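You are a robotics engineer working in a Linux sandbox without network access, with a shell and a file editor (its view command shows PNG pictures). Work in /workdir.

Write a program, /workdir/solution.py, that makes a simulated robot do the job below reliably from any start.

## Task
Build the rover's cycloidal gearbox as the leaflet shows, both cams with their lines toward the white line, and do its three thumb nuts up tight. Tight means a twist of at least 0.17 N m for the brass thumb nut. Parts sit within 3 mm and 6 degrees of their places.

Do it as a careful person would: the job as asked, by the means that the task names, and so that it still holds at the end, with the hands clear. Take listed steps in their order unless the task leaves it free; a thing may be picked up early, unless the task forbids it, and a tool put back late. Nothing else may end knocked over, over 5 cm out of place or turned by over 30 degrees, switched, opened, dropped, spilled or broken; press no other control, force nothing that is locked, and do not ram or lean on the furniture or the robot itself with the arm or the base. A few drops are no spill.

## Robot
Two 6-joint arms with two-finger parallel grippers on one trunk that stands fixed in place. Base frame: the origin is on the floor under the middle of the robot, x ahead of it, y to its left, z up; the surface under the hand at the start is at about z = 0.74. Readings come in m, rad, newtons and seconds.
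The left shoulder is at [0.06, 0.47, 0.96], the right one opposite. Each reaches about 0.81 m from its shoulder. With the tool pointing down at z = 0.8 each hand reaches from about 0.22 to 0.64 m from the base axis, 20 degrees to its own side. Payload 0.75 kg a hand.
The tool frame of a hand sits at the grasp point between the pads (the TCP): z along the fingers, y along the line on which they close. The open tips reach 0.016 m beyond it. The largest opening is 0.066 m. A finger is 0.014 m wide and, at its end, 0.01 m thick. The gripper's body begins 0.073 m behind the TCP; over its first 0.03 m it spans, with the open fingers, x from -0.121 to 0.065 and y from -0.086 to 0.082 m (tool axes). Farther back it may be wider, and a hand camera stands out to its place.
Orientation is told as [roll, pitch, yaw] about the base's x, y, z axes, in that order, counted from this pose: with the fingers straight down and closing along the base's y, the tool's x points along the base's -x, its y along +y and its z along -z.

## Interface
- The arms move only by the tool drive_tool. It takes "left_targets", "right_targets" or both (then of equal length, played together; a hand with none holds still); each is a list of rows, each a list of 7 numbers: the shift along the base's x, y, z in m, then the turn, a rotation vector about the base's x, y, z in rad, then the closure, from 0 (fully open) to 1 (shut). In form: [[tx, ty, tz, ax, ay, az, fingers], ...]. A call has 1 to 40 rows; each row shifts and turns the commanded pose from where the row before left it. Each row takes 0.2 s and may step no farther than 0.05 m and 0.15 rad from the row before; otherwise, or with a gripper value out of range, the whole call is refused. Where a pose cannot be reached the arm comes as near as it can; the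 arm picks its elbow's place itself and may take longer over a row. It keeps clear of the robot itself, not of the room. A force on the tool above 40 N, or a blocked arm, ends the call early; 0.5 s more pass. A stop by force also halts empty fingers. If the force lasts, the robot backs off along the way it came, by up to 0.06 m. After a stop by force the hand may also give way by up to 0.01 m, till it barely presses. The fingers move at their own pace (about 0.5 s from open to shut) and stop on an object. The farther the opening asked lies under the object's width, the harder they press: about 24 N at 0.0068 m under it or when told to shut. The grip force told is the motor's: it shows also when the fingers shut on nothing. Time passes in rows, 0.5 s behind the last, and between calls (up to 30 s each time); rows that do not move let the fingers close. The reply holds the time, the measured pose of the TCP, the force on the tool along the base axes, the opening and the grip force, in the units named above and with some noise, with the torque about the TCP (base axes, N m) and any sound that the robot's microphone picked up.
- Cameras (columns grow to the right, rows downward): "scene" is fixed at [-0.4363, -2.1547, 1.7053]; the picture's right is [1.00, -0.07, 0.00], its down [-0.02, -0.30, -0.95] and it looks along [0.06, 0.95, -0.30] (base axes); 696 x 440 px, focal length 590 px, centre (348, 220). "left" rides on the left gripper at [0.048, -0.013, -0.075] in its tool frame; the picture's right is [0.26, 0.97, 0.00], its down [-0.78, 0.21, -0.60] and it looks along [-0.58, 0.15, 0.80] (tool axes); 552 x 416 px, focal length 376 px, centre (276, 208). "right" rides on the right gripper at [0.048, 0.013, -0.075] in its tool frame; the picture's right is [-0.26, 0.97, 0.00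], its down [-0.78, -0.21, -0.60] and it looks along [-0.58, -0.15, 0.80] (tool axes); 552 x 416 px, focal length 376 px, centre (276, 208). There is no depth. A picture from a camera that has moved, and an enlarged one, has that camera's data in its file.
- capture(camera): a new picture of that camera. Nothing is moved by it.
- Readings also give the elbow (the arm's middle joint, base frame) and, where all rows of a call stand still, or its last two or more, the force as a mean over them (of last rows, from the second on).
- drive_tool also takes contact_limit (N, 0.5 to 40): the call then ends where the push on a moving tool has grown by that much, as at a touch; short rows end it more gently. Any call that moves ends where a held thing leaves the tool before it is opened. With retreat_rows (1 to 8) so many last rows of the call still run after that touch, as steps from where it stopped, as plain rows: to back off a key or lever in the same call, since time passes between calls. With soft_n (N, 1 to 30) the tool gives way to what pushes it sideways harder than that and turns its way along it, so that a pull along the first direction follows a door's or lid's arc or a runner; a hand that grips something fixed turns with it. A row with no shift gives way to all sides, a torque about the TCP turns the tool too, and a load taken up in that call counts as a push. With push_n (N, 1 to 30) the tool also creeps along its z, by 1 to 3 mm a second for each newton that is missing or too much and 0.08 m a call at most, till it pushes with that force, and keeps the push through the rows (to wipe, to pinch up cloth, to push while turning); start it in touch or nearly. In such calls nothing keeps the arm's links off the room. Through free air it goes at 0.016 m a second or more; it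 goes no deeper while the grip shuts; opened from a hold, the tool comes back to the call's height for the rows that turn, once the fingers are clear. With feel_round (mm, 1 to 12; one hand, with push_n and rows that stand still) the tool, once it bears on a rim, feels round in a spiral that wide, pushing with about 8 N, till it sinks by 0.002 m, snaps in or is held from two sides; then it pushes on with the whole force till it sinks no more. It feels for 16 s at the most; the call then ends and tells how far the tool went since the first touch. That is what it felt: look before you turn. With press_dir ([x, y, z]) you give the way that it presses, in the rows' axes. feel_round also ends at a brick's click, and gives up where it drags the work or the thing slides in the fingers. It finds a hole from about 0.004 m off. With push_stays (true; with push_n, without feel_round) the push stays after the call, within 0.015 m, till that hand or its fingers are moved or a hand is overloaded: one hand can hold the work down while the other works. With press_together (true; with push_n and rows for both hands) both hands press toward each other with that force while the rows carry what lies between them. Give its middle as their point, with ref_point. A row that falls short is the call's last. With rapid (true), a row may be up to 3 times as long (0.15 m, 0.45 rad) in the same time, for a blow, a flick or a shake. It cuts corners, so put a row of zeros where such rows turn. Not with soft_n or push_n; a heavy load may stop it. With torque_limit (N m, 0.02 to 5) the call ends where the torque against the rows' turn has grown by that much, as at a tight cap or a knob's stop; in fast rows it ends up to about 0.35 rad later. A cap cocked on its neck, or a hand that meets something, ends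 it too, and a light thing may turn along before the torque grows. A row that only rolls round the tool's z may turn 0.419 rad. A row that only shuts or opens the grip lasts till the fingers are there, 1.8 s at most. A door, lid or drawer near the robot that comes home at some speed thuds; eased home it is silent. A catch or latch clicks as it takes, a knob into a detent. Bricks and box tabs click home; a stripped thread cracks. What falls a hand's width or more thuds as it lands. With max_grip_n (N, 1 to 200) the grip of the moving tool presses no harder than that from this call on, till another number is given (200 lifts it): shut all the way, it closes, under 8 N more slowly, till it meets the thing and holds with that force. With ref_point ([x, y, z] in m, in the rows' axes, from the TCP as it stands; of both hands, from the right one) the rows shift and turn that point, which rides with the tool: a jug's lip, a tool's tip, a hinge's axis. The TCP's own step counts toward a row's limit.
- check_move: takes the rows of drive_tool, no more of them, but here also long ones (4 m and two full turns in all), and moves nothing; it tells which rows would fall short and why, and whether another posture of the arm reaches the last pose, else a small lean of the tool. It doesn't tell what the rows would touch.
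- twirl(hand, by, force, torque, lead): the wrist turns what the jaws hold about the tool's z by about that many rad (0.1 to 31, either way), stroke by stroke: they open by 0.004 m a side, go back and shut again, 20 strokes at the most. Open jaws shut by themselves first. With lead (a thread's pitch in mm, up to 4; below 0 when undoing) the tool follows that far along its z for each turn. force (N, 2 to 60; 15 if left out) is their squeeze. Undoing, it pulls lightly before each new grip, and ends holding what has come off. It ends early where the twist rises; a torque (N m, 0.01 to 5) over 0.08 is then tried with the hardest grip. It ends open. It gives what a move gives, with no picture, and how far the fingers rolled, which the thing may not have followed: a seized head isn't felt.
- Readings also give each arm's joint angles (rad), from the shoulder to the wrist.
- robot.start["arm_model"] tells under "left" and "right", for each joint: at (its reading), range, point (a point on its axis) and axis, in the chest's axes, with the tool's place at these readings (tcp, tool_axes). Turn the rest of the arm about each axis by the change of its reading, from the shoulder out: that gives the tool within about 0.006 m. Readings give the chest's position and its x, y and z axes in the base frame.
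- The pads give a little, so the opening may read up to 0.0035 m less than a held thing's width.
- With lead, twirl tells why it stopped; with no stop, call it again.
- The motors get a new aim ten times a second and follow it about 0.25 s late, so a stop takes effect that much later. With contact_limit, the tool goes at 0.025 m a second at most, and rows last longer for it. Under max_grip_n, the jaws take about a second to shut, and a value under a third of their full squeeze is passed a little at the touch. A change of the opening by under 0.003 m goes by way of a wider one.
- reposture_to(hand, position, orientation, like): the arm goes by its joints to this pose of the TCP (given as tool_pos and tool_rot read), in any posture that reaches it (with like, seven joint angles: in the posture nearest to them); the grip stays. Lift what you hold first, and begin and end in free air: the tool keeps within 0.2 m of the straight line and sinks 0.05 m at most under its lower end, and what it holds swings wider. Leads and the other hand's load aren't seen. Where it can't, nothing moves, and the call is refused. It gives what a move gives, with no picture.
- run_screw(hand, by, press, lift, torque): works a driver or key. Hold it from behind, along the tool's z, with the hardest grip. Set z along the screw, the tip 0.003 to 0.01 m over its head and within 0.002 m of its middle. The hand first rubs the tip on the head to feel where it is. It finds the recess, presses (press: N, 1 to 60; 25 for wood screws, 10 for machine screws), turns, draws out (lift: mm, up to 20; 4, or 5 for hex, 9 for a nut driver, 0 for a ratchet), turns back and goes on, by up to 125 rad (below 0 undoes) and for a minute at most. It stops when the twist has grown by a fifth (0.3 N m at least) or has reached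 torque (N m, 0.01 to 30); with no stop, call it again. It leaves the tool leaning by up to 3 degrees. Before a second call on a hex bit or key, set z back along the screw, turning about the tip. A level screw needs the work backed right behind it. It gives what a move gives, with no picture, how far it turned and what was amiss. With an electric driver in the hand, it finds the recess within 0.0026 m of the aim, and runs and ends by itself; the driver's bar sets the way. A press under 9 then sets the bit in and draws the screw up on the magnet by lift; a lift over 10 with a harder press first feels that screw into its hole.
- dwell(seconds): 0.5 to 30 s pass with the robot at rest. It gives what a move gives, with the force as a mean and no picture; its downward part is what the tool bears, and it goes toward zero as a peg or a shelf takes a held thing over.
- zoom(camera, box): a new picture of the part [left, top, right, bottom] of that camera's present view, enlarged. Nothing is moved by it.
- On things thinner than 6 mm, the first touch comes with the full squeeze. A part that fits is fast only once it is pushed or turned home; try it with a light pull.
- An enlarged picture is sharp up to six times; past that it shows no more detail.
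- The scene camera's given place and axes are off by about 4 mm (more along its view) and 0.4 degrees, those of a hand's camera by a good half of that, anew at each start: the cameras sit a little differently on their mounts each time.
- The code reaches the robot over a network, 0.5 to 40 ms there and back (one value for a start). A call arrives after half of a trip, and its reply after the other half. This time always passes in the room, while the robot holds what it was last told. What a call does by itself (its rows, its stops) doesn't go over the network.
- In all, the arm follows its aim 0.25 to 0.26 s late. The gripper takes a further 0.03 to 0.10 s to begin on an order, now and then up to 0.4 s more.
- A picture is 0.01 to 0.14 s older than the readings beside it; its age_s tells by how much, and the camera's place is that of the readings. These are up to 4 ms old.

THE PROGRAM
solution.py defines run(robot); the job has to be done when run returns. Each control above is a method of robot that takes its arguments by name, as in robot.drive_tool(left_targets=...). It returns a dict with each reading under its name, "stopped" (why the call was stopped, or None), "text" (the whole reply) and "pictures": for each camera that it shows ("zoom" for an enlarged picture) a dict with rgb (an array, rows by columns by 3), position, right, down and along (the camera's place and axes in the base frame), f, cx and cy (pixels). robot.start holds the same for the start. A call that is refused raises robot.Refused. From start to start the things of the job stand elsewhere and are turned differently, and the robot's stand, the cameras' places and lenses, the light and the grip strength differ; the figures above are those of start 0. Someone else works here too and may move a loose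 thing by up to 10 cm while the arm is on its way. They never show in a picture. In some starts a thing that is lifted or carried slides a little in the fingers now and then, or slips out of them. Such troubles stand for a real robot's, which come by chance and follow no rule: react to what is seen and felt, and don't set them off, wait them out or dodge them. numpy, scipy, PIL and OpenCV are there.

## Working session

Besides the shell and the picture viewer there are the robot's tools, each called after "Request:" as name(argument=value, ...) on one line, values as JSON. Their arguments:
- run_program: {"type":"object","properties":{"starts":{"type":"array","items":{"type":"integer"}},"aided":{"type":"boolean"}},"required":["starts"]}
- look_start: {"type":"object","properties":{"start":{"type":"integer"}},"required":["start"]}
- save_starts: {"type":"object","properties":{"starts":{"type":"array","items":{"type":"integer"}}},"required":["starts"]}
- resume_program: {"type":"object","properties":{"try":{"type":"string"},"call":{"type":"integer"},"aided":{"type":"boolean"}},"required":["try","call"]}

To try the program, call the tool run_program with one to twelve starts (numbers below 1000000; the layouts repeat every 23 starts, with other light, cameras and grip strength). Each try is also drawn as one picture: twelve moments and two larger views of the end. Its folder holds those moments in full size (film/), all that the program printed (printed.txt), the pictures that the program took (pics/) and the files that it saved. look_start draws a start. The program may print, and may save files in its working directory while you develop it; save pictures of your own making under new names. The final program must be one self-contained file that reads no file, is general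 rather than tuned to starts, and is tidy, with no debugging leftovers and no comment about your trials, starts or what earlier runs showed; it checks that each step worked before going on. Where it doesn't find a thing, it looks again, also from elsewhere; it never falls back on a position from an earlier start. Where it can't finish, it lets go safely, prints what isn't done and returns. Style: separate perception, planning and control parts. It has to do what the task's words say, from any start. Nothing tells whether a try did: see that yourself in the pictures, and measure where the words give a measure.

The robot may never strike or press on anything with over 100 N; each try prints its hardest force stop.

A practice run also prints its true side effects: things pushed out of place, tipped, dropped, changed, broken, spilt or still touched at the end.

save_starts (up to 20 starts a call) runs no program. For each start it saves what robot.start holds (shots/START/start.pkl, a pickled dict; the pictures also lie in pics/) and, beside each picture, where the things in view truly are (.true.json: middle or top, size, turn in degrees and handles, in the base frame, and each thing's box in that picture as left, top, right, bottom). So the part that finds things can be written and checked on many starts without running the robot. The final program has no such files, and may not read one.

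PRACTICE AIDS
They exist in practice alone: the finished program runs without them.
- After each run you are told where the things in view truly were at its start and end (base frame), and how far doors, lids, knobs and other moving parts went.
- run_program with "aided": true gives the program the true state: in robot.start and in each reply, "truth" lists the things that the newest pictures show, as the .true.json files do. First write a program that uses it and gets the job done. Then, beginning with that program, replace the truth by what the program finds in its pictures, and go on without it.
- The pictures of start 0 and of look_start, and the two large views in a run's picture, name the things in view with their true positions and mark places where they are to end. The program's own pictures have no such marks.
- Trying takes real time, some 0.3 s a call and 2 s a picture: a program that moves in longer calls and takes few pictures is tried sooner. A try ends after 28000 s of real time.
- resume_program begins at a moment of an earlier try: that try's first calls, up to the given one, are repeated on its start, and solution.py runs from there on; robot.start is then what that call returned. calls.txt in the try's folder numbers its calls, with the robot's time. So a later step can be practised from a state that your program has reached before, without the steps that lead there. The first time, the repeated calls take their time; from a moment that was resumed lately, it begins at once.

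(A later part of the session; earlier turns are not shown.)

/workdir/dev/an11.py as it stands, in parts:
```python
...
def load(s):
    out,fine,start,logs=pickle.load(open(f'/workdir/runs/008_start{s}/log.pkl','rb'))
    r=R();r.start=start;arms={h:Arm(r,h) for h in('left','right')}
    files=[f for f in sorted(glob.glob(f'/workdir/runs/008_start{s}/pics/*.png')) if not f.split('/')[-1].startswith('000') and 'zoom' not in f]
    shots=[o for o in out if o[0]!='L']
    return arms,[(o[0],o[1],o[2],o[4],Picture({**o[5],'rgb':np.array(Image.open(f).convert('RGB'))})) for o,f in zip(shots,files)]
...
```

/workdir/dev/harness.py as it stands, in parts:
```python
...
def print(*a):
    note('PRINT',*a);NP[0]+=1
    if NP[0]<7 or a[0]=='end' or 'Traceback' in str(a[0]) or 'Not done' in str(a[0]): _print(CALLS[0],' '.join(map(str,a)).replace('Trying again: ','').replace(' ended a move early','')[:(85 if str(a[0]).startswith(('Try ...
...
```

```bash
cd /workdir; cat src/52_hand.py; cat src/50_arm.py
```

```text
# ======================================================================================
# Control: one hand at work
# ======================================================================================

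TIGHT = 0.17            # N m
RUN_UP = 0.1


def steps(start, end, step):
    return np.linspace(start, end, int(np.ceil(abs(end - start) / step - 1e-6)) + 1)[1:]


class Hand(Arm):
    """An arm that takes parts and sets them down. held is the pose of its part in the tool frame."""

    def __init__(self, robot, side, bench):
        super().__init__(robot, side)
        self.bench, self.part, self.held, self.grip = bench, None, None, None
        self.home = pose_of((290, np.sign(self.linkage.shoulder[1]) * 440, 1030), FINGERS_DOWN)
        self.parked = False

    def raised(self, pose):
        """The pose at the height where the hand and its part clear everything, drawn in if it is too far out."""
        lowest = pose[2, 3] - 17 if self.part is None else min(pose[2, 3] - 17, (pose @ self.held)[2, 3])
        pose = shifted(pose, UP * max(CARRY_Z - 5 - lowest, 0))
        return shifted(pose, -max(self.linkage.stretch(pose) - MAX_STRETCH, 0) * np.r_[polar(1, self.linkage.bearing(self.linkage.wrist(pose))), 0])

    def go(self, pose, opening=None):
        """Goes up, over and down to a pose; the fingers take the opening once they are up."""
        here, up, over = self.tool(), self.raised(self.tool()), self.raised(pose)
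        before = [up] if up[2, 3] > here[2, 3] + 1 else []
        self.parked = False
        if opening is not None and closure_for(opening) != self.closure:
            if before:
                self.slide(before.pop(), 30)
            self.closure = closure_for(opening)
        self.travel(over, before, [pose] if over[2, 3] > pose[2, 3] + 1 else [])

    def park(self):
        if not self.parked:
            self.go(self.home)
            self.parked = True

    def rise(self, height):
        self.slide(shifted(self.tool(), UP * height), 6)

    def withdraw(self):
        """Takes the hand straight up from whatever it is at. Empty fingers first let go of what they may pinch."""
        if self.part is None and self.closure == 1:
            self.set_opening(self.opening + 6)
        self.slide(self.raised(shifted(self.tool(), UP * 10)), 8, 0)

    def approach(self, move):
        """Goes over the part and looks at it. Tells whether it stands about where the move expects it."""
        part, goal = move.part, move.part.pose @ move.grip.pose
        above = shifted(goal, UP * (part.kind.shape.top - move.grip.tip + 13))
        back = above @ pose_of((8, 0, -14))
        choices = [(pose, opening) for pose in (back, above) for opening in (MAX_OPENING, 50, move.grip.opening) if opening >= move.grip.opening]
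        rooms = self.bench.room(np.array([pose for pose, _ in choices]), [opening for _, opening in choices], part, goal[0, 3] + 30, 6)
        pose, opening = choices[np.minimum(rooms, 1).argmax()]
        self.go(pose, opening)
        view = self.look()
        for other in self.bench.neighbours(part):
            self.locate(other, view, 12, 0.8)
        return self.locate(part, view, 14)

    def locate(self, part, view, reach, least=0.55):
        """Finds a part anew within reach of its known place; tells whether it is there."""
        if part.seat is not None:
            return self.inspect(part, view) is not None
        kind, fit = fit_any_rest(part.kind, part.pose, view, self.bench.bodies(part), reach)
        if fit.score < least or fit.count < 30:
            return False
        turn = yaw_of(fit.pose) - yaw_of(part.pose)
        pose = fit.pose @ pose_of(yaw=(wrap(turn, kind.period) if kind.period else 0) - turn)
        part.kind, part.pose = kind, pose if lean_of(pose) > 2 * DEG else pose_of(pose[:3, 3], yaw=yaw_of(pose))
        return True

    def inspect(self, part, view):
        """The step from its seat to where the part is, or None if it does not show there."""
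        housing = self.sight_housing(view)
        seat = housing @ part.seat.pose
        fit = fit_at_seat(part.kind, seat, [view], self.bench.bodies(part))
        if fit.score < 0.45 or fit.count < 30:
            return None
        misfit = difference(fit.pose, seat) * [1, 1, 1, 1, 1, part.kind.period > 0]
        part.pose = nudged(seat, misfit * [1, 1, 1, 0, 0, 1])
        return misfit

    def sight_housing(self, view):
        """The housing's pose as this view has it, which is truer for this posture than the calibrated one."""
        others = self.bench.bodies(self.part)[1:] + ([] if self.part is None else [(self.part.kind.shape, self.tool() @ self.held)])
        fit = fit_shape(HOUSING, self.bench.housing, [view], spread(1.0, 1.0, 0.2 * DEG, 0.2 * DEG), others)
        return fit.pose if fit.score > 0.5 and fit.count > 80 else self.bench.housing

    def take(self, move):
        """Grips the part that the hand has approached."""
        part, grip, pads = move.part, move.grip, UP * FINGER_END
        depth = part.kind.shape.top - grip.tip
        self.closure = closure_for(grip.opening)
        self.slide(shifted(part.pose @ grip.pose, UP * (depth + 5)))
        for _ in range(6):
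            view = self.look()
            if not self.locate(part, view, 3, 0.42) and in_sight(part.kind, part.pose, view, self.bench.bodies(part)):
                raise Trouble(f"the {part.kind.name} is not where it was seen")
            goal = part.pose @ grip.pose
            self.inch([shifted(goal, UP * height) for height in np.linspace(depth + 3, 0, 4)], pads, 0)
            for _ in range(3):
                miss = apply(self.tool(), pads) - apply(goal, pads)
                if length(miss[:2]) < 1.8 and abs(miss[2]) < 1.3 or miss[2] > min(depth - 2, 7):
                    break
                self.inch([shifted(goal, -0.6 * miss * UP)], pads, 0)
            if miss[2] < 3:
                break
            self.inch([shifted(goal, UP * (depth + 5))], pads, 0)
        else:
            raise Trouble(f"the fingers do not get down beside the {part.kind.name}")
        self.pinch(part, grip.width)
        self.part, self.grip, self.held = part, grip, inverse(self.tool()) @ part.pose
        self.held[1, 3] = inverse(grip.pose)[1, 3]
        view = self.look()
        self.check_held(view, in_sight(part.kind, part.pose, view, self.bench.bodies(part)))

    def pinch(self, part, width):
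        self.set_opening(0)
        if not width - 5 < self.opening < width + 2:
            raise Trouble(f"the grip on the {part.kind.name} is not as wide as the part")

    def holds_on(self):
        return self.part is not None and self.opening > self.grip.width - 6

    def check_held(self, view, must_see=True):
        """Finds how the part sits in the fingers. Unless that must be seen, it is enough to feel the part there."""
        if not self.holds_on():
            raise Trouble(f"the {self.part.kind.name} has slipped out of the fingers")
        fit = fit_held(self.part.kind, self.held, (view[0], self.mount))
        if fit.score > 0.4:
            self.held = fit.pose
        elif must_see:
            raise Trouble(f"the {self.part.kind.name} does not show clearly in the fingers")

    def tip(self):
        """The height of the fingertips on the held part."""
        corners = [(x, y * (self.opening / 2 + 10), FINGER_END) for x in (-PAD_HALF, PAD_HALF) for y in (-1, 1)]
        return apply(inverse(self.held), corners)[:, 2].min()

    def let_go(self):
        """Opens the fingers a little, and draws them up clear of the part."""
        depth, self.part = self.part.kind.shape.top - min(self.tip(), self.grip.tip), None
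        self.set_opening(min(self.grip.width + 2.5, MAX_OPENING))
        self.rise(depth + 16)

    def set_down(self, place):
        """Puts the held part on the table."""
        self.go(shifted(place, UP * 12) @ inverse(self.held))
        self.check_held(self.look(), False)
        self.slide(place @ inverse(self.held), 3, 2)
        self.part.seat, (self.part.kind, self.part.pose) = None, come_to_rest(self.part.kind, self.tool() @ self.held)
        self.held = inverse(self.tool()) @ self.part.pose
        self.let_go()

    def sight_goal(self, goal, must_see=True):
        """Looks at the held part and at the housing. Tells where a pose in the housing's frame lies."""
        view = self.look()
        self.check_held(view, must_see)
        return self.sight_housing(view) @ goal

    def miss(self, target):
        return (self.tool() @ self.held)[:3, 3] - target[:3, 3]

    def enter(self, seat, goal):
        """Brings the held part over its seat and into its mouth; goal is its seated pose in the housing's frame."""
        rim = seat.mouth - seat.pose[2, 3]
        self.go(shifted(self.bench.housing @ goal, UP * (rim + 7)) @ inverse(self.held))
        trim = np.zeros(3)
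        for attempt in range(16):
            target = self.sight_goal(goal)
            aim = shifted(target, np.r_[polar(0.25 * max(attempt - 2, 0) ** 0.7, 2.4 * attempt), 0])
            self.inch([shifted(aim, trim + UP * (rim + height)) @ inverse(self.held) for height in (3, 2, 0.5, -1, -3)], self.held[:3, 3], 3)
            miss = self.miss(target)
            if rim - 3 < miss[2] < rim - 0.8 and length(miss[:2]) < 2:
                self.inch([shifted(self.tool(), -2 * UP)], self.held[:3, 3], 5)
                miss = self.miss(target)
            if miss[2] < rim - 3 and length(miss[:2]) < 3:
                seen = self.miss(self.sight_goal(goal, False))
                if lean_of(self.tool() @ self.held) > 8 * DEG:
                    raise Trouble(f"the {seat.kind.name} has swung in the fingers")
                if seen[2] < rim - 2 and length(seen[:2]) < 3:
                    return target
            trim[:2] -= 0.3 * np.clip(miss[:2] - aim[:2, 3] + target[:2, 3], -2, 2)
            self.inch([shifted(self.tool(), UP * (rim + height - miss[2])) for height in (2, 4)], self.held[:3, 3], 0)
        raise Trouble(f"the {seat.kind.name} does not go into its seat")

    def sink(self, target, leeway):
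        """Lowers the entered part toward the target; it has to get within the leeway of it."""
        for push in (0, 3, 6, 10):
            short = self.miss(target)[2]
            if short < (1.5 if push < 6 else leeway):
                return
            self.slide(shifted(self.tool(), -UP * short), 2.5, push)
        if self.miss(target)[2] > leeway:
            raise Trouble(f"the {self.part.kind.name} sticks on its way down")

    def align(self, goal, tolerance):
        """Turns the held part about its axis until it points as the goal, in the housing's frame, does."""
        for _ in range(3):
            target, pose = self.sight_goal(goal), self.tool() @ self.held
            if lean_of(pose) > 8 * DEG:
                raise Trouble(f"the {self.part.kind.name} has swung in the fingers")
            turn = wrap(yaw_of(target) - yaw_of(pose), self.part.kind.period)
            if abs(turn) < tolerance:
                return
            self.inch([turned_about(self.tool(), pose[:3, 3], UP * turn)], self.held[:3, 3], 0)

    def swing(self, foot, first, angles, push=None, load=0.0):
        """Takes the tool clockwise round a nut's axis, through these angles from its first pose.

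        Tells the twist in N m that the wrist's roll is left with, its own friction included."""
        path = [self.joints + self.offsets]
        for angle in angles:
            path.append(self.linkage.solve(pose_of(foot, yaw=-angle) @ first, path[-1]))
            if path[-1] is None:
                raise Trouble(f"the {self.side} arm cannot follow the nut round")
        self.follow(path[1:], push, load, let_up=False)
        return np.dot(self.reply[f"{self.side}_wrist_torque"], self.tool()[:3, 2]) / first[2, 2]

    def straddle(self, goal):
        """Puts the open pads where the goal has them."""
        pads = UP * FINGER_END
        for _ in range(3):
            if length((apply(inverse(goal) @ self.tool(), pads) - pads) * [1, 0.6, 1]) < 1.6:
                return
            self.inch([goal], pads, 0)

    def stroke(self, nut, foot, angle, piece, load):
        """Grips the nut and turns it piece by piece, unless the pads wander on it. Tells the turn and each piece's twist."""
        self.pinch(nut, GRIPS[NUT][0].width)
        first, begin, twists = shifted(self.tool(), -foot), 0.0, []
        for end in steps(0, angle, piece):
            twists.append(self.swing(foot - UP * end / TURN, first, steps(begin, end, STROKE_STEP), 0, load))
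            wander, begin = apply(inverse(pose_of(foot, yaw=-end) @ first), self.tool()[:3, 3]), end
            if length(wander * [1, 0.4, 1]) > 2.2:
                break
        self.set_opening(NUT_OPENING)
        return begin, twists

    def screw_down(self, nut, first, span):
        """Turns a nut down in long strokes, then in short ones until it has withstood a tight twist again and again.

        Tells whether it has."""
        foot = nut.pose[:3, 3]
        self.go(pose_of(foot + UP * 22) @ first, NUT_OPENING)
        self.slide(pose_of(foot) @ first, 6, 0)
        angle, frictions, tight = 0.0, [], []
        height = foot[2] - apply(self.bench.housing, nut.seat.pose[:3, 3])[2]
        for _ in range(int(max(nut.seat.thread * TURN - nut.turned, 0) / (span - RUN_UP)) + 18):
            frictions.append(self.swing(foot, first, [*steps(angle, 0, STROKE_STEP), *steps(0, RUN_UP, RUN_UP / 2)]))
            misfit = self.inspect(nut, self.look())
            if misfit is None:
                raise Trouble("a nut does not show on its stud")
            height = (height + np.clip(misfit[2], 0, nut.seat.thread)) / 2
            foot = nut.pose[:3, 3] - misfit[:3] + UP * height
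            self.straddle(pose_of(foot, yaw=-RUN_UP) @ first)
            free = min(misfit[2], nut.seat.thread - nut.turned / TURN) > 2 + span / TURN
            wanted, piece = (span - RUN_UP, TURN) if free else (0.48, 0.06) if any(tight[-2:]) else (span - RUN_UP, 0.3)
            turn, twists = self.stroke(nut, foot, wanted, piece, 4.0 * (height > 5.5))
            angle, nut.turned = RUN_UP + turn, nut.turned + turn
            tight.append(max(twists) - np.median(frictions) > TIGHT)
            if sum(tight[-9:]) >= 6:
                break
        self.rise(22)
        if height > 2.5:
            raise Trouble("a nut does not go all the way down")
        return sum(tight) >= 2


# ======================================================================================
# Control: one arm
# ======================================================================================

FRICTION_BAND = np.array([5.0, 12.5, 10.0, 3.0, 3.5, 7.0]) / 1000
JOINT_STIFFNESS = np.array([43.0, 265, 227, 10, 37, 20]) * 1000
TRUSTED_ROWS = 60


def closure_for(opening):
    return float(np.clip(1 - opening / MAX_OPENING, 0, 1))


class Arm:
    """Moves one soft arm. It keeps track of the command and makes up for sag and joint friction.

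    Rows only shift the command, and it creeps off; so it is set outright every so many rows and after each stop."""

    def __init__(self, robot, side):
        self.robot, self.side, start = robot, side, robot.start
        chest = pose_of(np.array(start["chest position"]) * 1000, rot(rotvec(np.array(start["chest axes"], float).T)))
        self.linkage = Linkage(start["arm_model"][side], chest)
        self.offsets, self.closure = np.zeros(6), 0.0
        self.band, self.droop = FRICTION_BAND.copy(), np.zeros(6)
        self.read(start)
        self.command, self.trusted = self.joints.copy(), 0
        given = start["pictures"][side]
        camera = pose_of(np.array(given["position"]) * 1000, rot(rotvec(np.c_[given["right"], given["down"], given["along"]])))
        self.given_mount = self.mount = inverse(self.tool()) @ camera

    def read(self, reply):
        roll, pitch, yaw = reply[f"{self.side}_tool_rot"]
        turn = rot([0, 0, yaw]) @ rot([0, pitch, 0]) @ rot([roll, 0, 0]) @ FINGERS_DOWN
        angles = np.array(reply[f"{self.side}_joint angles"])[MOVING_JOINTS]
        joints = self.linkage.solve(pose_of(np.array(reply[f"{self.side}_tool_pos"]) * 1000, turn), angles)
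        self.joints = angles if joints is None else joints
        self.opening = reply[f"{self.side}_gripper_width"] * 1000
        self.reply = reply

    def tool(self):
        """Where the tool truly is, as far as calibration tells."""
        return self.linkage.forward(self.joints + self.offsets)[0]

    def strain(self, poses, reach=MAX_STRETCH):
        return self.linkage.strain(poses, reach, self.offsets)

    def look(self):
        """A view: a new picture and the camera's pose. It follows a move, which leaves fresh readings."""
        picture = Picture(self.robot.capture(camera=self.side)["pictures"][self.side])
        picture.mask_fingers(self.opening, self.mount, 3)
        return picture, self.tool() @ self.mount

    def receive(self, reply):
        self.read(reply)
        if reply["stopped"] or "out of reach" in reply["text"]:
            self.command, self.trusted = self.neutral(self.joints + self.offsets), 0
            raise Stopped(f"the {self.side} arm ended a move early: {reply['stopped'] or 'it fell short of a pose'}")

    def reposture(self, command):
        """Sets the command outright to these joint angles."""
        pose = self.linkage.forward(command)[0]
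        turn = pose[:3, :3] @ FINGERS_DOWN
        angles = [np.arctan2(turn[2, 1], turn[2, 2]), -np.arcsin(turn[2, 0]), np.arctan2(turn[1, 0], turn[0, 0])]
        try:
            reply = self.robot.reposture_to(hand=self.side, position=(pose[:3, 3] / 1000).tolist(),
                                            orientation=[float(a) for a in angles], like=np.insert(command, 2, 0).tolist())
        except self.robot.Refused:
            return
        self.command, self.trusted = command, TRUSTED_ROWS
        self.receive(reply)

    def play(self, commands, **options):
        """Sends joint commands, one a row where the step allows it."""
        if self.trusted <= 0:
            self.reposture(self.command)
        commands = np.clip(commands, *(self.linkage.limits + (0.001, -0.001)).T)
        poses = [self.linkage.forward(joints)[0] for joints in [self.command, *commands]]
        rows = []
        for step in (difference(b, a) for a, b in zip(poses, poses[1:])):
            count = int(max(length(step[:3]) / 49, length(step[3:]) / 0.148)) + 1
            rows += [[*(step[:3] / 1000 / count).tolist(), *(step[3:] / count).tolist(), float(self.closure)]] * count
        self.trusted -= len(rows)
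        for first in range(0, len(rows), 40):
            try:
                self.receive(self.robot.drive_tool(**{f"{self.side}_targets": rows[first:first + 40]}, **options))
            except self.robot.Refused as refusal:
                self.command, self.trusted = self.neutral(self.joints + self.offsets), 0
                raise Stopped(f"the {self.side} arm refused a move: {refusal}") from refusal
        self.command = np.array(commands[-1])

    def neutral(self, joints):
        """The command under which the arm rests at these true joint angles."""
        return joints - self.offsets - self.linkage.sag(joints) - self.droop

    def bend(self, joints):
        """How far the command must lie beyond the joints for each newton that the tool presses down."""
        return -self.linkage.forward(joints)[1][2] / JOINT_STIFFNESS

    def follow(self, path, push=None, load=0.0, let_up=True):
        """Takes the true joint angles along a path. The command leads by the friction, and lets up at the end.

        With push, the tool then presses down with so many newtons; with load, it does so all the way.
        Without either, the path is in free air and teaches the friction."""
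        path = np.array([self.joints + self.offsets, *path])
        ways = np.clip(np.diff(path, axis=0) / 4e-4, -1, 1)
        neutral = np.array([self.neutral(joints) + load * self.bend(joints) for joints in path])
        commands = [neutral[0] + ways[0] * self.band, *(neutral[1:] + ways * self.band)]
        if push:
            commands += [commands[-1] + push * share * self.bend(path[-1]) for share in np.linspace(0, 1, 2 + int(push / 2))[1:]]
        self.play(commands + [commands[-1]] * 2 + [neutral[-1]] * let_up)
        if push is None and not load:
            miss = np.clip(self.joints + self.offsets - path[-1], -0.01, 0.01) * (abs(ways[-1]) == 1)
            self.droop = np.clip(self.droop + 0.17 * miss, -0.012, 0.012)
            self.band = np.clip(self.band - 0.17 * miss * ways[-1], 0.5 * FRICTION_BAND, 2 * FRICTION_BAND)

    def line(self, pose, start, speed=40.0):
        """Joint angles, one set a row, along the straight line from the start angles to a pose."""
        here, path = self.linkage.forward(start)[0], [start]
        step = difference(pose, here)
        count = int(max(length(step[:3]) / speed, length(step[3:]) / 0.13)) + 1
        for share in np.arange(1, count + 1) / count:
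            path.append(self.linkage.solve(nudged(here, step * share), path[-1]))
            if path[-1] is None:
                raise Trouble(f"the {self.side} arm cannot reach along a line")
        return path[1:]

    def arc(self, pose, start):
        """Joint angles along the way that the joints take by themselves to a pose, lifted where it would dip."""
        goal = self.linkage.posture(pose, MAX_STRETCH + 8)
        if goal is None:
            raise Trouble(f"the {self.side} arm cannot reach a pose")
        probes = [self.linkage.forward(start + (goal - start) * share)[0] for share in np.linspace(0, 1, 7)]
        strides = np.array([difference(b, a) for a, b in zip(probes, probes[1:])])
        count = int(6 * max(length(strides[:, :3]).max() / 44, length(strides[:, 3:]).max() / 0.135)) + 1
        path = []
        for share in np.arange(1, count + 1) / count:
            joints = start + (goal - start) * share
            passing = self.linkage.forward(joints)[0]
            dip = (1 - share) * probes[0][2, 3] + share * pose[2, 3] - passing[2, 3]
            lifted = self.linkage.solve(shifted(passing, UP * dip), joints) if dip > 0.1 else None
            path.append(joints if lifted is None else lifted)
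        return path

    def travel(self, pose, before=(), after=()):
        """Goes straight through the poses before, swings over to the pose, and goes straight through those after."""
        path = [self.joints + self.offsets]
        for stop in before:
            path += self.line(stop, path[-1])
        path += self.arc(pose, path[-1])
        for stop in after:
            path += self.line(stop, path[-1], 25)
        self.follow(path[1:-1] + [0.25 * path[-2] + 0.75 * path[-1], path[-1]])

    def slide(self, pose, speed=10.0, push=None):
        self.follow(self.line(pose, self.joints + self.offsets, speed), push)

    def detour(self, goals, point, still):
        """Joint angles that take a point of the tool through goals while some joints stay still, and the worst lean on the way."""
        free, path, lean = [k for k in range(6) if k not in still], [self.joints + self.offsets], 0.0
        weights = np.array([1, 1, 1, 3, 3, 30])
        for goal in goals:
            joints = path[-1].copy()
            for _ in range(4):
                tool, rates = self.linkage.forward(joints)
                miss = np.r_[apply(goal, point) - apply(tool, point), difference(goal, tool)[3:]]
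                rates[:3] += np.cross(rates[3:].T, tool[:3, :3] @ point).T
                joints[free] += np.clip(np.linalg.lstsq(rates[:, free] * weights[:, None], miss * weights, rcond=None)[0], -0.2, 0.2)
            overreaches = ELBOW in free and self.linkage.stretch(tool) > max(MAX_STRETCH + 4, self.linkage.stretch(self.tool()))
            lean = np.inf if overreaches or length(miss[:3]) > 0.5 else max(lean, length(miss[3:]))
            path.append(joints)
        return path[1:], lean

    def inch(self, goals, point, push=None):
        """Takes a point of the tool through nearby goals. The waist and the elbow, whose friction is hard to
        foresee, stay still as long as the wrist can stand in for them without leaning the tool much."""
        detours = [self.detour(goals, point, still) for still in ((WAIST, ELBOW), (ELBOW,), (WAIST,), ())]
        path, lean = min(detours, key=lambda detour: max(detour[1], 1.2 * DEG))
        if lean > 4 * DEG:
            raise Trouble(f"the {self.side} arm is at the end of its reach")
        self.follow(path, push)

    def set_opening(self, opening, squeeze=200):
        """Moves the fingers, with the arm pushing on nothing; they press with so many newtons at most."""
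        self.closure = closure_for(opening)
        self.play([self.neutral(self.joints + self.offsets)] * 2, max_grip_n=squeeze)
```

```bash
cd /workdir; grep -n -i "cam" runs/043_start34/notes.txt | head -60
```

```text
79:200 MOVE gold cam left tilt 6 cost 0.38 w 17.20 seat [473. 274.] t=462
82:202  locate gold cam 0.91 269 [-0.11  0.33 -0.08] 0.6 
83:204  locate gold cam 0.90 268 [ 0.05  0.15 -0.19] -1.5 
97:218  INSPECT gold cam 0.95 166 [ 0.05  0.2  -0.03] [ 0.37 -0.82  1.15]
145:261 MOVE red cam right tilt 24 cost 2.98 w 17.20 seat [ 530. -194.] t=456
147:264  locate red cam 0.98 252 [ 3.76 -7.26 -0.05] -0.0 
148:266  locate red cam 0.97 250 [-0.52  0.6   0.06] 0.4 
163:279  INSPECT red cam 0.99 202 [ 0.57  0.2  -0.53] [-0.58  0.45 -7.95]
166:283  INSPECT red cam 0.75 249 [ 0.52 -0.27  0.32] [-1.67 -0.78  7.24]
168:285  INSPECT red cam 0.74 249 [ 0.44 -0.31 -0.26] [-0.03  0.93 -5.48]
170:287  INSPECT red cam 0.90 206 [ 0.57 -0.35 -0.45] [ 1.12  0.93 -5.92]
181:297 MOVE reseat red cam
183:298  INSPECT red cam 0.79 198 [ 0.12 -0.19 -0.71] [ 1.88 -0.12  0.99]
```

```bash
cd /workdir; sed -n 150,200p runs/043_start34/notes.txt; echo; grep -n "red cam" runs/043_start11/notes.txt | head -30; cat dev/x13.py
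```

```text
268  opening 0.00 16.00 24.70
269  held 0.99 172 [ 0.15 -0.34 -0.11] [-0.14 -0.15  0.16]
271  held 0.96 172 [ 0.13  0.06 -0.23] [ 0.17 -0.48  0.01]
271  housing [ 0.08 -0.22 -0.02] [-0.15 -0.06  0.02]
273  inch [0.16 1.61 0.76] [ 0.9  -0.8   0.24]
274  inch [ 0.03  0.08 -3.67] [-0.39 -0.49  0.54]
275  held 0.93 172 [ 0.   -0.03  0.03] [ 0.   -0.08 -0.05]
275  housing [ 0.1  -0.06  0.15] [-0.08 -0.07  0.07]
275  sink [ 0.23  1.71 -0.15]
276  held 0.92 172 [-0.    0.01  0.02] [-0.04  0.06 -0.01]
276  housing [ 0.11 -0.05  0.11] [-0.07 -0.07  0.07]
277  opening 19.70 20.00 0.00
279  housing [ 0.28 -0.12  0.24] [-0.07 -0.06 -0.04]
279  INSPECT red cam 0.99 202 [ 0.57  0.2  -0.53] [-0.58  0.45 -7.95]
283 LOOKAT [451.  51. 804.]
283  housing [-0.07  0.01  0.2 ] [ 0.01 -0.06 -0.06]
283  INSPECT red cam 0.75 249 [ 0.52 -0.27  0.32] [-1.67 -0.78  7.24]
285  housing [-0.05  0.14  0.28] [0.04 0.07 0.  ]
285  INSPECT red cam 0.74 249 [ 0.44 -0.31 -0.26] [-0.03  0.93 -5.48]
287  housing [-0.25  0.36  0.26] [ 0.12  0.11 -0.02]
287  INSPECT red cam 0.90 206 [ 0.57 -0.35 -0.45] [ 1.12  0.93 -5.92]
288  inch [-0.32  0.38  0.74] [ 0.23  0.53 -0.02]
289  opening 0.00 15.70 25.10
290  held 0.88 172 [-0.55  0.26  0.01] [ 0.11  0.14 -0.05]
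291  sink [ 0.49 -0.33  0.06]
292  held 0.90 173 [-0.15  0.07  0.2 ] [-0.    0.13  0.05]
292  housing [0.08 0.3  0.43] [ 0.14  0.   -0.01]
293  inch [ 0.24 -0.1  -0.69] [-0.46  0.41 -0.18]
294  held 0.89 175 [-0.1  -0.02  0.16] [-0.12 -0.07  0.1 ]
294  housing [0.12 0.27 0.27] [ 0.13 -0.   -0.05]
296  opening 19.70 19.70 0.10
297 MOVE reseat red cam
298  housing [-0.17  0.17  0.08] [ 0.12  0.09 -0.01]
298  INSPECT red cam 0.79 198 [ 0.12 -0.19 -0.71] [ 1.88 -0.12  0.99]
298 STATE 4
298 MOVE ball bearing right tilt 24 cost 1.79 w 25.10 seat [559. -74.] t=609
301  locate ball bear 0.92 541 [ 4.79 -4.07  0.04] -7.7 
304  locate ball bear 0.89 541 [ 0.03  0.01 -0.03] -1.6 
305  inch [ 0.3  -0.35 -0.05] [ 0.03 -0.02 -0.09]
306  opening 0.00 23.70 25.40
307  held 0.93 422 [ 0.25 -0.29 -0.11] [ 0.33 -0.46 -0.15]
309  held 0.96 419 [ 0.18  0.01 -0.15] [-0.07  0.33  0.03]
309  housing [-0.25 -0.15  0.29] [-0.2  -0.08 -0.03]
310  inch [ 0.71  0.62 -2.79] [-0.61  0.2   0.11]
311  held 0.96 419 [ 0.07  0.04 -0.12] [-0.02  0.09  0.01]
311  housing [0.17 0.06 0.25] [-0.02 -0.11  0.02]
312  sink [ 0.15  0.35 -0.48]
313  opening 27.60 27.60 0.20
315  housing [ 0.05  0.03 -0.01] [-0.1  -0.11  0.06]
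315  INSPECT ball bearing 0.97 434 [-0.26  0.15 -0.68] [-0.06 -0.    0.01]
315 STATE 5

94:162 MOVE red cam right tilt 0 cost 1.96 w 17.20 stage [ 531. -194.] t=124
96:166  locate red cam 0.96 249 [ 2.61 -6.04 -0.13] -1.8 
97:168  locate red cam 0.95 247 [1.08 0.79 0.  ] 0.9 
103:177 MOVE red cam left tilt 6 cost 0.37 w 17.20 seat [285. -41.] t=357
105:180  locate red cam 0.85 250 [-0.37 -0.77 -0.14] 2.0 
106:183  locate red cam 0.91 249 [ 0.49 -0.54  0.04] -3.6 
121:197  INSPECT red cam 0.88 200 [ 0.4  -0.13 -1.1 ] [1.7  0.24 4.53]
124:200  INSPECT red cam 0.91 249 [-0.25  0.05  0.08] [ 0.52 -0.22  3.01]

def drop_on(job,seat,rng):
    for _ in range(4):
        move=job.planner.next_move(seat)
        if move.places is None: break
        job.fetch(seat)
    hand=job.reach(move);hand.take(move);part=move.part
    rel=job.planner.placing(hand,job.planner.release_places(seat));xy=polar(75*np.sqrt(rng.uniform()),rng.uniform(0,TURN))
    T=hand.raised(pose_of((*(job.bench.housing[:2,3]+xy),800),rel[:3,:3])@inverse(hand.held));hand.go(T)
    note('DROP',seat.kind.name,xy);hand.set_opening(min(hand.opening+8,66));job.lose(part,hand.tool());hand.part=None;hand.robot.dwell(seconds=2)
    n=len(job.bench.parts);job.look_on_gearbox(seat.kind);T=[t for t in LOG[-2][4].get('truth',[])]
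    note('PERCH',*([job.bench.parts[-1].kind.name,job.bench.parts[-1].score,job.bench.parts[-1].pose[:3,3]-job.bench.housing[:3,3],float(lean_of(job.bench.parts[-1].pose)/DEG)] if len(job.bench.parts)>n else ['none']))
    if len(job.bench.parts)>n: job.lost=None
_fill=Job.fill;RNG=[]
def fill(job,seat):
    if not RNG: RNG.append(np.random.default_rng(int(job.bench.housing[0,3]*77)))
    if SEATS.index(seat) in DROPS or RNG[0].uniform()<0.3:
        try: drop_on(job,seat,RNG[0])
        except Trouble as t: print('drop failed',t);job.recover()
    _fill(job,seat)
Job.fill=fill
Hand.screw_down=lambda *a:True
DROPS=()
```

```bash
cd /workdir; for r in runs/04[012]_*; do echo $r; grep -E "INSPECT (red|gold) cam" $r/notes.txt | cut -d: -f2- ; done 2>/dev/null | head -90; ls runs/042_start23
```

```text
runs/040_start0
runs/040_start1
runs/040_start4
runs/040_start5
runs/040_start7
runs/040_start8
runs/041_start0
runs/041_start24
runs/041_start28
runs/042_start23
119  INSPECT gold cam 0.96 157 [ 0.38 -0.15 -0.24] [-0.24  0.62  0.56]
193  INSPECT red cam 0.86 236 [ 0.43  0.03 -0.69] [-0.51 -0.61  0.55]
runs/042_start25
210  INSPECT gold cam 0.97 222 [-0.14  0.47 -0.88] [ 0.15 -0.16 -0.13]
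280  INSPECT red cam 0.92 231 [ 0.13  0.46 -0.91] [-0.3  0.2  0.6]
runs/042_start26
136  INSPECT gold cam 0.90 216 [-0.01 -0.01 -0.04] [0.59 0.16 1.08]
210  INSPECT red cam 0.88 187 [-0.01 -0.12 -0.47] [-1.27  0.34  2.28]
runs/042_start30
134  INSPECT gold cam 0.99 202 [ 0.18  0.01 -0.42] [-0.05 -0.82  0.43]
200  INSPECT red cam 0.86 225 [ 0.39 -0.21 -1.17] [0.8  1.05 1.55]
runs/042_start31
121  INSPECT gold cam 0.93 218 [0.26 0.24 0.03] [-0.05 -1.58 -0.42]
207  INSPECT red cam 0.92 199 [ 0.01  0.44 -0.74] [-0.54  0.99  0.49]
runs/042_start32
126  INSPECT gold cam 0.94 148 [ 0.23 -0.2  -0.2 ] [-0.36  0.49  0.45]
195  INSPECT red cam 0.87 198 [ 0.39 -0.45 -1.14] [ 0.58  1.21 -0.95]
runs/042_start47
144  INSPECT gold cam 0.94 156 [-0.15 -0.09  0.38] [-0.87  0.05 -0.79]
221  INSPECT red cam 0.94 194 [ 0.32 -0.47 -0.7 ] [1.01 0.23 2.04]
runs/042_start50
121  INSPECT gold cam 0.94 215 [ 0.06  0.37 -0.2 ] [ 0.98 -0.55 -0.07]
188  INSPECT red cam 0.85 202 [ 0.08  0.01 -0.09] [-1.12  0.11 -1.51]
runs/042_start51
119  INSPECT gold cam 0.94 161 [ 0.17 -0.14 -0.64] [-0.04  0.21 -0.43]
217  INSPECT red cam 0.90 240 [ 0.76  0.16 -1.08] [ 0.23  0.17 -1.71]
runs/042_start56
172  INSPECT gold cam 0.95 161 [-0.02 -0.08 -0.24] [-0.11  0.09  0.41]
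311  INSPECT red cam 0.88 218 [ 0.25 -0.44 -0.82] [1.39 0.36 6.56]
314  INSPECT red cam 0.78 114 [ 0.03 -0.36  0.55] [ 0.47 -1.55  2.26]
calls.txt
film
film.png
log.pkl
notes.txt
pics
printed.txt
solution.py
```

```bash
cd /workdir; cat dev/harness.py; cat > dev/cy.py <<'EOF'
import pickle,glob,sys,numpy as np
for r in sorted(glob.glob('/workdir/runs/0[2-9]*')):
    try: L=pickle.load(open(r+'/log.pkl','rb'))
    except Exception as e: continue
    n=sum(1 for l in L if len(l)>4 and isinstance(l[4],dict) and l[4].get('truth'))
    if n: print(r[-14:],len(L),n,end=' | ')
EOF
python dev/cy.py
```

```text
import resource,pickle,base64,traceback,time,zlib
np.set_printoptions(precision=2,suppress=True,linewidth=170)
LOG=[];CALLS=[0];LINES=[]
def note(*a):
    open('notes.txt','a').write('%d '%CALLS[0]+' '.join(('%.2f'%x if isinstance(x,float) else str(x)) for x in a)+'\n')
class Proxy:
    Refused=Exception
    def __init__(s,r): s.r=r;s.start=r.start;s.Refused=r.Refused
    def __getattr__(s,n):
        f=getattr(s.r,n)
        def g(**k):
            o=f(**k);CALLS[0]+=1
            LOG.append(('call',CALLS[0],n,k,{a:b for a,b in o.items() if a!='pictures'}));return o
        return g
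def traced(cls,name,after):
    f=getattr(cls,name) if cls else globals()[name]
    def g(*a,**k):
        o=f(*a,**k);after(o,*a,**k);return o
    setattr(cls,name,g) if cls else globals().__setitem__(name,g)
for _k in KINDS:
    for _r in _k.rests[1:]: _r.name='fallen%d_%s'%(round(_r.shape.lean/DEG),_k.name[-6:].strip())
KN={r.name:r for k in KINDS for r in k.rests}
def dump(job):
    return dict(calls=CALLS[0],start={k:(v if k!='pictures' else {c:{a:b for a,b in p.items() if a!='rgb'} for c,p in v.items()}) for k,v in job.hands[0].robot.start.items()},
        hands=[{k:v for k,v in vars(h).items() if k not in('robot','bench','linkage','part','grip','reply')} for h in job.hands],housing=job.bench.housing,
        parts=[(p.kind.name,p.seat and SEATS.index(p.seat),{k:v for k,v in vars(p).items() if k not in('kind','seat')}) for p in job.bench.parts],hand=job.hands.index(job.hand),n=getattr(job,'n',0))
def restore(robot,st):
    robot.start=st['start'];job=Job(robot);CALLS[0]=st['calls'];job.bench.housing=st['housing'];job.bench.parts=[Part(KN[n],seat=None if k is None else SEATS[k],**d) for n,k,d in st['parts']];job.hand=job.hands[st['hand']];job.n=st.get('n',sum(p.seat is not None for p in job.bench.parts))
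    for h,d in zip(job.hands,st['hands']): vars(h).update(d)
    return job
def _look(o,h): LOG.append(('look',CALLS[0],h.side,o[1].copy(),h.mount.copy(),h.opening,dict(f=o[0].f,cx=o[0].centre[0]+.5,cy=o[0].centre[1]+.5),h.part and h.part.kind.name,h.held,h.bench.housing,[(p.kind.name,p.pose.copy(),p.seat is not None) for p in h.bench.parts]))
traced(Arm,'look',_look)
def _follow(o,h,path,*a,**k): LOG.append(('follow',CALLS[0],h.side,np.array(path),h.joints+h.offsets,h.part and h.part.kind.name))
traced(Arm,'follow',_follow)
def _move(m,*a,**k): note('MOVE',m.part.kind.name,m.arm.side,'tilt %d'%round(-np.arcsin(m.grip.pose[2,0])/DEG),'cost',float(m.cost),'w',m.grip.width,'seat' if m.places is None else 'stage',m.part.pose[:2,3].round(),'t=%d'%m.arm.reply['time_s'])
traced(Planner,'next_move',_move)
traced(Job,'reseat',lambda o,j,p:note('MOVE reseat',p.kind.name))
def _held(f,kind,held,*a,**k): d=difference(f.pose,held);note(' held',f.score,f.count,d[:3],d[3:]/DEG)
traced(None,'fit_held',_held)
def _tab(f,kind,pose,view,others,reach,*a):
    d=difference(f.pose,pose);note(' locate',kind.name[:9],f.score,f.count,d[:3],'%.1f'%(d[5]/DEG),'LEAN %.0f'%(lean_of(f.pose)/DEG) if lean_of(f.pose)>2*DEG else '')
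traced(None,'fit_near_table',_tab)
def _inch(o,h,goals,point,*a,**k): note(' inch',apply(h.tool(),point)-apply(goals[-1],point),difference(h.tool(),goals[-1])[3:]/DEG)
traced(Arm,'inch',_inch)
traced(Hand,'sight_housing',lambda o,h,*a:note(' housing',difference(o,h.bench.housing)[:3],difference(o,h.bench.housing)[3:]/DEG))
traced(Hand,'sink',lambda o,h,t,d:note(' sink',(h.tool()@h.held)[:3,3]-t[:3,3]))
traced(None,'fit_at_seat',lambda f,k,s,*a:note(' INSPECT',k.name,f.score,f.count,difference(f.pose,s)[:3],difference(f.pose,s)[3:]/DEG))
traced(Job,'look_for',lambda o,j,k,at:note('LOOKFOR',k.name,at,j.bench.parts[-1].kind.name,j.bench.parts[-1].pose[:2,3],j.bench.lacks(k)))
traced(Job,'look_at',lambda o,j,p,*a:note('LOOKAT',p.round()))
traced(Job,'take_stock',lambda o,j,s:note('STOCK',' '.join('%s(%d,%d)%.2f'%(p.kind.name[:3],*p.pose[:2,3],p.score) for p in j.bench.parts)))
traced(Planner,'turning',lambda o,*a:note('MOVE turning',o[0].side,'tilt %d span %d'%(round(np.arccos(-o[1][2,2])/DEG),round(o[2]/DEG))))
traced(Hand,'swing',lambda o,h,foot,first,angles,*a:note(' tw' if h.closure==1 else ' op',float(o),float(np.dot(h.reply[h.side+'_wrist_torque'],h.tool()[:3,2])),(h.tool()[:3,3]-(pose_of(foot,yaw=-angles[-1])@first)[:3,3]).round(),float(angles[-1])))
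traced(Hand,'stroke',lambda o,h,n,*a:note(' stroke',float(o[0]),np.array(o[1]),float(n.turned/TURN)))
traced(Job,'learn_from',lambda o,j,h,v,f:note(' cal',h.side,f and '%.2f'%f.score))
_print=print
NP=[0]
def print(*a):
    note('PRINT',*a);NP[0]+=1
    if NP[0]<7 or a[0]=='end' or 'Traceback' in str(a[0]) or 'Not done' in str(a[0]): _print(CALLS[0],' '.join(map(str,a)).replace('Trying again: ','').replace(' ended a move early','')[:(85 if str(a[0]).startswith(('Trying','While')) else 330)])
traced(Arm,'set_opening',lambda o,h,w,*a:note(' opening',float(w),h.opening,h.reply[h.side+'_finger_force']))
def pick_state(robot):
    S=[pickle.loads(zlib.decompress(base64.b64decode(s))) for s in STATE];st=robot.start
    def gap(s):
        h=s['hands'][s['hand']];side=h['side'];p=st['pictures'].get(side) if st.get('pictures') else None
        T=Linkage(s['start']['arm_model'][side],pose_of((0,0,960))).forward(h['joints'])[0]
        return length(np.array(p['position'])*1000-(T@h['given_mount'])[:3,3]) if p else length(np.array(st[side+'_tool_pos'])*1000-T[:3,3]) if side+'_tool_pos' in st else 1e9
    g=[gap(s) for s in S];note('RESUME',np.array(g));return S[int(np.argmin(g))]
def run(robot):
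    robot=Proxy(robot);states={}
    try:
        if STATE: job=restore(robot,pick_state(robot))
        else: job=Job(robot);job.prepare();print(len(job.bench.parts),'parts',job.bench.housing[:2,3])
        states[CALLS[0]]=pickle.dumps(dump(job));note('STATE')
        for n,seat in enumerate(SEATS):
            if FIRST<=n<LAST and n>=getattr(job,'n',0):
                job.fill(seat);job.n=n+1;states[CALLS[0]]=pickle.dumps(dump(job));note('STATE',n+1)
        job.stand_back();print('end',job.hand.reply['time_s'],'cpu %d'%time.process_time(),'MB',resource.getrusage(0).ru_maxrss//1024)
    except Trouble as t: print('Not done',t)
    except Exception: print('Traceback',traceback.format_exc()[-300:])
    pickle.dump((LOG,states),open('log.pkl','wb'))Traceback (most recent call last):
  File "/workdir/dev/cy.py", line 5, in <module>
    n=sum(1 for l in L if len(l)>4 and isinstance(l[4],dict) and l[4].get('truth'))
  File "/workdir/dev/cy.py", line 5, in <genexpr>
    n=sum(1 for l in L if len(l)>4 and isinstance(l[4],dict) and l[4].get('truth'))
                                                  ~^^^
KeyError: 4
```

```bash
cd /workdir; cat > dev/cy.py <<'EOF'
import pickle,glob,sys,numpy as np
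for r in sorted(glob.glob('/workdir/runs/0*')):
    try: L=pickle.load(open(r+'/log.pkl','rb'))
    except Exception as e: continue
    if isinstance(L,tuple): L=L[0]
    try: n=sum(1 for l in L if l[0]=='call' and isinstance(l[4],dict) and l[4].get('truth'))
    except Exception: continue
    if n: print(r[-14:],len(L),n,end=' | ')
EOF
python dev/cy.py; df -h /workdir | tail -1
```

```text
uns/041_start0 1539 936 | ns/041_start24 1162 692 | ns/041_start28 1659 1000 | /dev/vda        252G  4.1G   78G   5% /
```

```bash
cd /workdir; cat > dev/cy.py <<'EOF'
import pickle,glob,sys,numpy as np
for r in sorted(glob.glob('/workdir/runs/%s*'%sys.argv[1])):
    L=pickle.load(open(r+'/log.pkl','rb'))[0]
    print(r[-14:])
    last={}
    for l in L:
        if l[0]=='call' and l[4].get('truth'):
            for t in l[4]['truth']:
                if len(sys.argv)>2: print(t)
                n=t.get('name','')
                if 'cam' in n or 'disc' in n:
                    p=t.get('middle') or t.get('top'); y=t.get('turn_deg',t.get('turn'))
                    if p[2]>0.79 and p[2]<0.822:
                        if n not in last or abs(last[n]-y)>0.9: print(' ',l[1],n,np.round(p,4),y); last[n]=y
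            if len(sys.argv)>2: sys.exit()
EOF
python dev/cy.py 041 x | head -8;  python dev/cy.py 041 | head -90
```

```text
uns/041_start0
{'name': 'ball bearing', 'centre': [0.329, -0.073, 0.744], 'size': [0.025, 0.025, 0.008], 'yaw': 72.0, 'tilt': 0, 'foot_top_z': [0.74, 0.748]}
{'name': 'orange lobed disc', 'centre': [0.398, 0.292, 0.744], 'size': [0.058, 0.064, 0.008], 'yaw': 38.0, 'tilt': 0, 'foot_top_z': [0.74, 0.748]}
uns/041_start0Traceback (most recent call last):
  File "/workdir/dev/cy.py", line 13, in <module>
    if p[2]>0.79 and p[2]<0.822:
       ~^^^
TypeError: 'NoneType' object is not subscriptable
Traceback (most recent call last):
  File "/workdir/dev/cy.py", line 13, in <module>
    if p[2]>0.79 and p[2]<0.822:
       ~^^^
TypeError: 'NoneType' object is not subscriptable
```

```bash
cd /workdir; sed -i "s/p=t.get('middle') or t.get('top'); y=t.get('turn_deg',t.get('turn'))/p=t['centre']; y=t['yaw']/" dev/cy.py; python dev/cy.py 041 | head -90; grep -E "INSPECT (red|gold|ora|blue)" runs/041_*/notes.txt
```

```text
uns/041_start0
ns/041_start24
ns/041_start28
```

```bash
cd /workdir; python - <<'EOF'
import pickle,numpy as np
L=pickle.load(open('runs/041_start0/log.pkl','rb'))[0]
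s=set()
for l in L:
    if l[0]=='call' and l[4].get('truth'):
        for t in l[4]['truth']:
            k=(t['name'],tuple(t['centre']),t['yaw'])
            if k not in s and ('cam' in t['name'] or 'disc' in t['name']): s.add(k);print(l[1],k)
EOF
head -c 1500 runs/041_start0/notes.txt; ls runs | head -150 | tr '\n' ' '
```

```text
1 ('orange lobed disc', (0.398, 0.292, 0.744), 38.0)
1 ('red cam', (0.395, -0.195, 0.744), -34.0)
1 ('blue lobed disc', (0.49, -0.219, 0.744), 167.0)
10 ('gold cam', (0.289, 0.236, 0.744), -33.0)
3  opening 20.00 19.60 0.10
5  opening 66.00 66.10 0.10
8  cal right 0.85
10  cal right 0.84
12  cal right 0.83
15  cal right 0.85
17  cal right 0.86
19  cal right 0.78
21  cal right 0.84
24  cal right 0.84
26  cal right 0.83
47  opening 20.00 19.50 0.00
49  opening 66.00 66.20 0.00
52  cal left 0.85
54  cal left 0.78
56  cal left 0.78
58  cal left 0.79
61  cal left 0.81
63  cal left 0.82
65  cal left 0.83
69  cal left 0.81
72  cal left 0.82
75  cal left 0.83
96 LOOKAT [517. 251. 740.]
99 LOOKAT [320. 130. 740.]
101 LOOKAT [547. 128. 740.]
103 LOOKAT [476. 306. 740.]
103 STOCK red(398,-191)1.00 thu(327,-118)1.00 blu(494,-214)0.98 thu(360,183)0.97 thu(607,21)0.97 ora(396,296)0.97 cov(403,-423)0.98 out(433,161)0.91 bal(331,-70)0.89 bal(517,-299)0.90 rol(564,373)0.84 gol(286,239)0.97 rol(646,245)0.81 rol(372,80)0.83 rol(516,251)0.70 rol(475,305)0.67 rol(320,129)0.66 rol(546,127)0.66
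103 PRINT 18 parts [450.11 -45.01]
103 STATE
103 MOVE cover right tilt 0 cost 0.15 w 18.00 seat [ 404. -423.] t=105
107  locate cover 0.97 1409 [-0.35  1.95  0.38] 0.4 
109  locate cover 0.90 865 [0.45 0.23 0.07] -0.1 
110  inch [ 0.1  -0.11 -0.03] [-0.27 -0.42  0.08]
111  opening 0.00 17.20 24.40
112  held 0.97 520 [ 0.68  0.22 -0.76] [ 0.11 -0.36 -0.35]
114  held 0.97 512 [ 0.36  0.13 -0.29] [ 0.04  0.26 -0.03]
114  housing [-0.02  0.18  0.26] [-0.07 -0.1   0.07]
115  inch [-0.36 -0.75 -3.92] [-0.72  0.06 -0.08]
117  sink [-0.15 -0.68  0.28]
118  opening 20.50 20.40 0.00
120  housing [ 0.15  0.24 -002_start1 003_start0 004_start0 005_start0 006_start0 006_start1 006_start4 007_start4 008_start0 008_start1 008_start4 009_start0 009_start1 009_start4 010_start0 010_start1 010_start4 011_start0 011_start1 011_start4 012_start0 012_start1 012_start10 012_start2 012_start3 012_start5 012_start6 012_start7 012_start8 012_start9 013_start1 014_start0 014_start10 014_start11 014_start2 014_start3 014_start5 014_start6 014_start7 014_start8 014_start9 015_start6 016_start0 016_start6 016_start9 017_start6 018_start6 019_start0 019_start6 019_start9 020_start6 021_start6 022_start6 023_start6 024_start6 025_start6 026_start6 027_start6 028_start6 029_start6 030_start6 031_start6 032_start0 032_start1 032_start10 032_start11 032_start2 032_start3 032_start4 032_start5 032_start6 032_start7 032_start8 032_start9 033_start0 033_start1 033_start2 033_start3 033_start4 033_start5 033_start6 033_start7 033_start8 033_start9 034_start0 035_start2 036_start9 037_start2 038_start0 038_start1 038_start10 038_start11 038_start3 038_start4 038_start5 038_start7 038_start8 038_start9 039_start0 039_start2 039_start24 039_start27 039_start28 039_start3 039_start33 039_start6 039_start7 039_start9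 040_start0 040_start1 040_start4 040_start5 040_start7 040_start8 041_start0 041_start24 041_start28 042_start23 042_start25 042_start26 042_start30 042_start31 042_start32 042_start47 042_start50 042_start51 042_start56 043_start11 043_start27 043_start29 043_start34 043_start46 043_start52 043_start57 043_start6 
```

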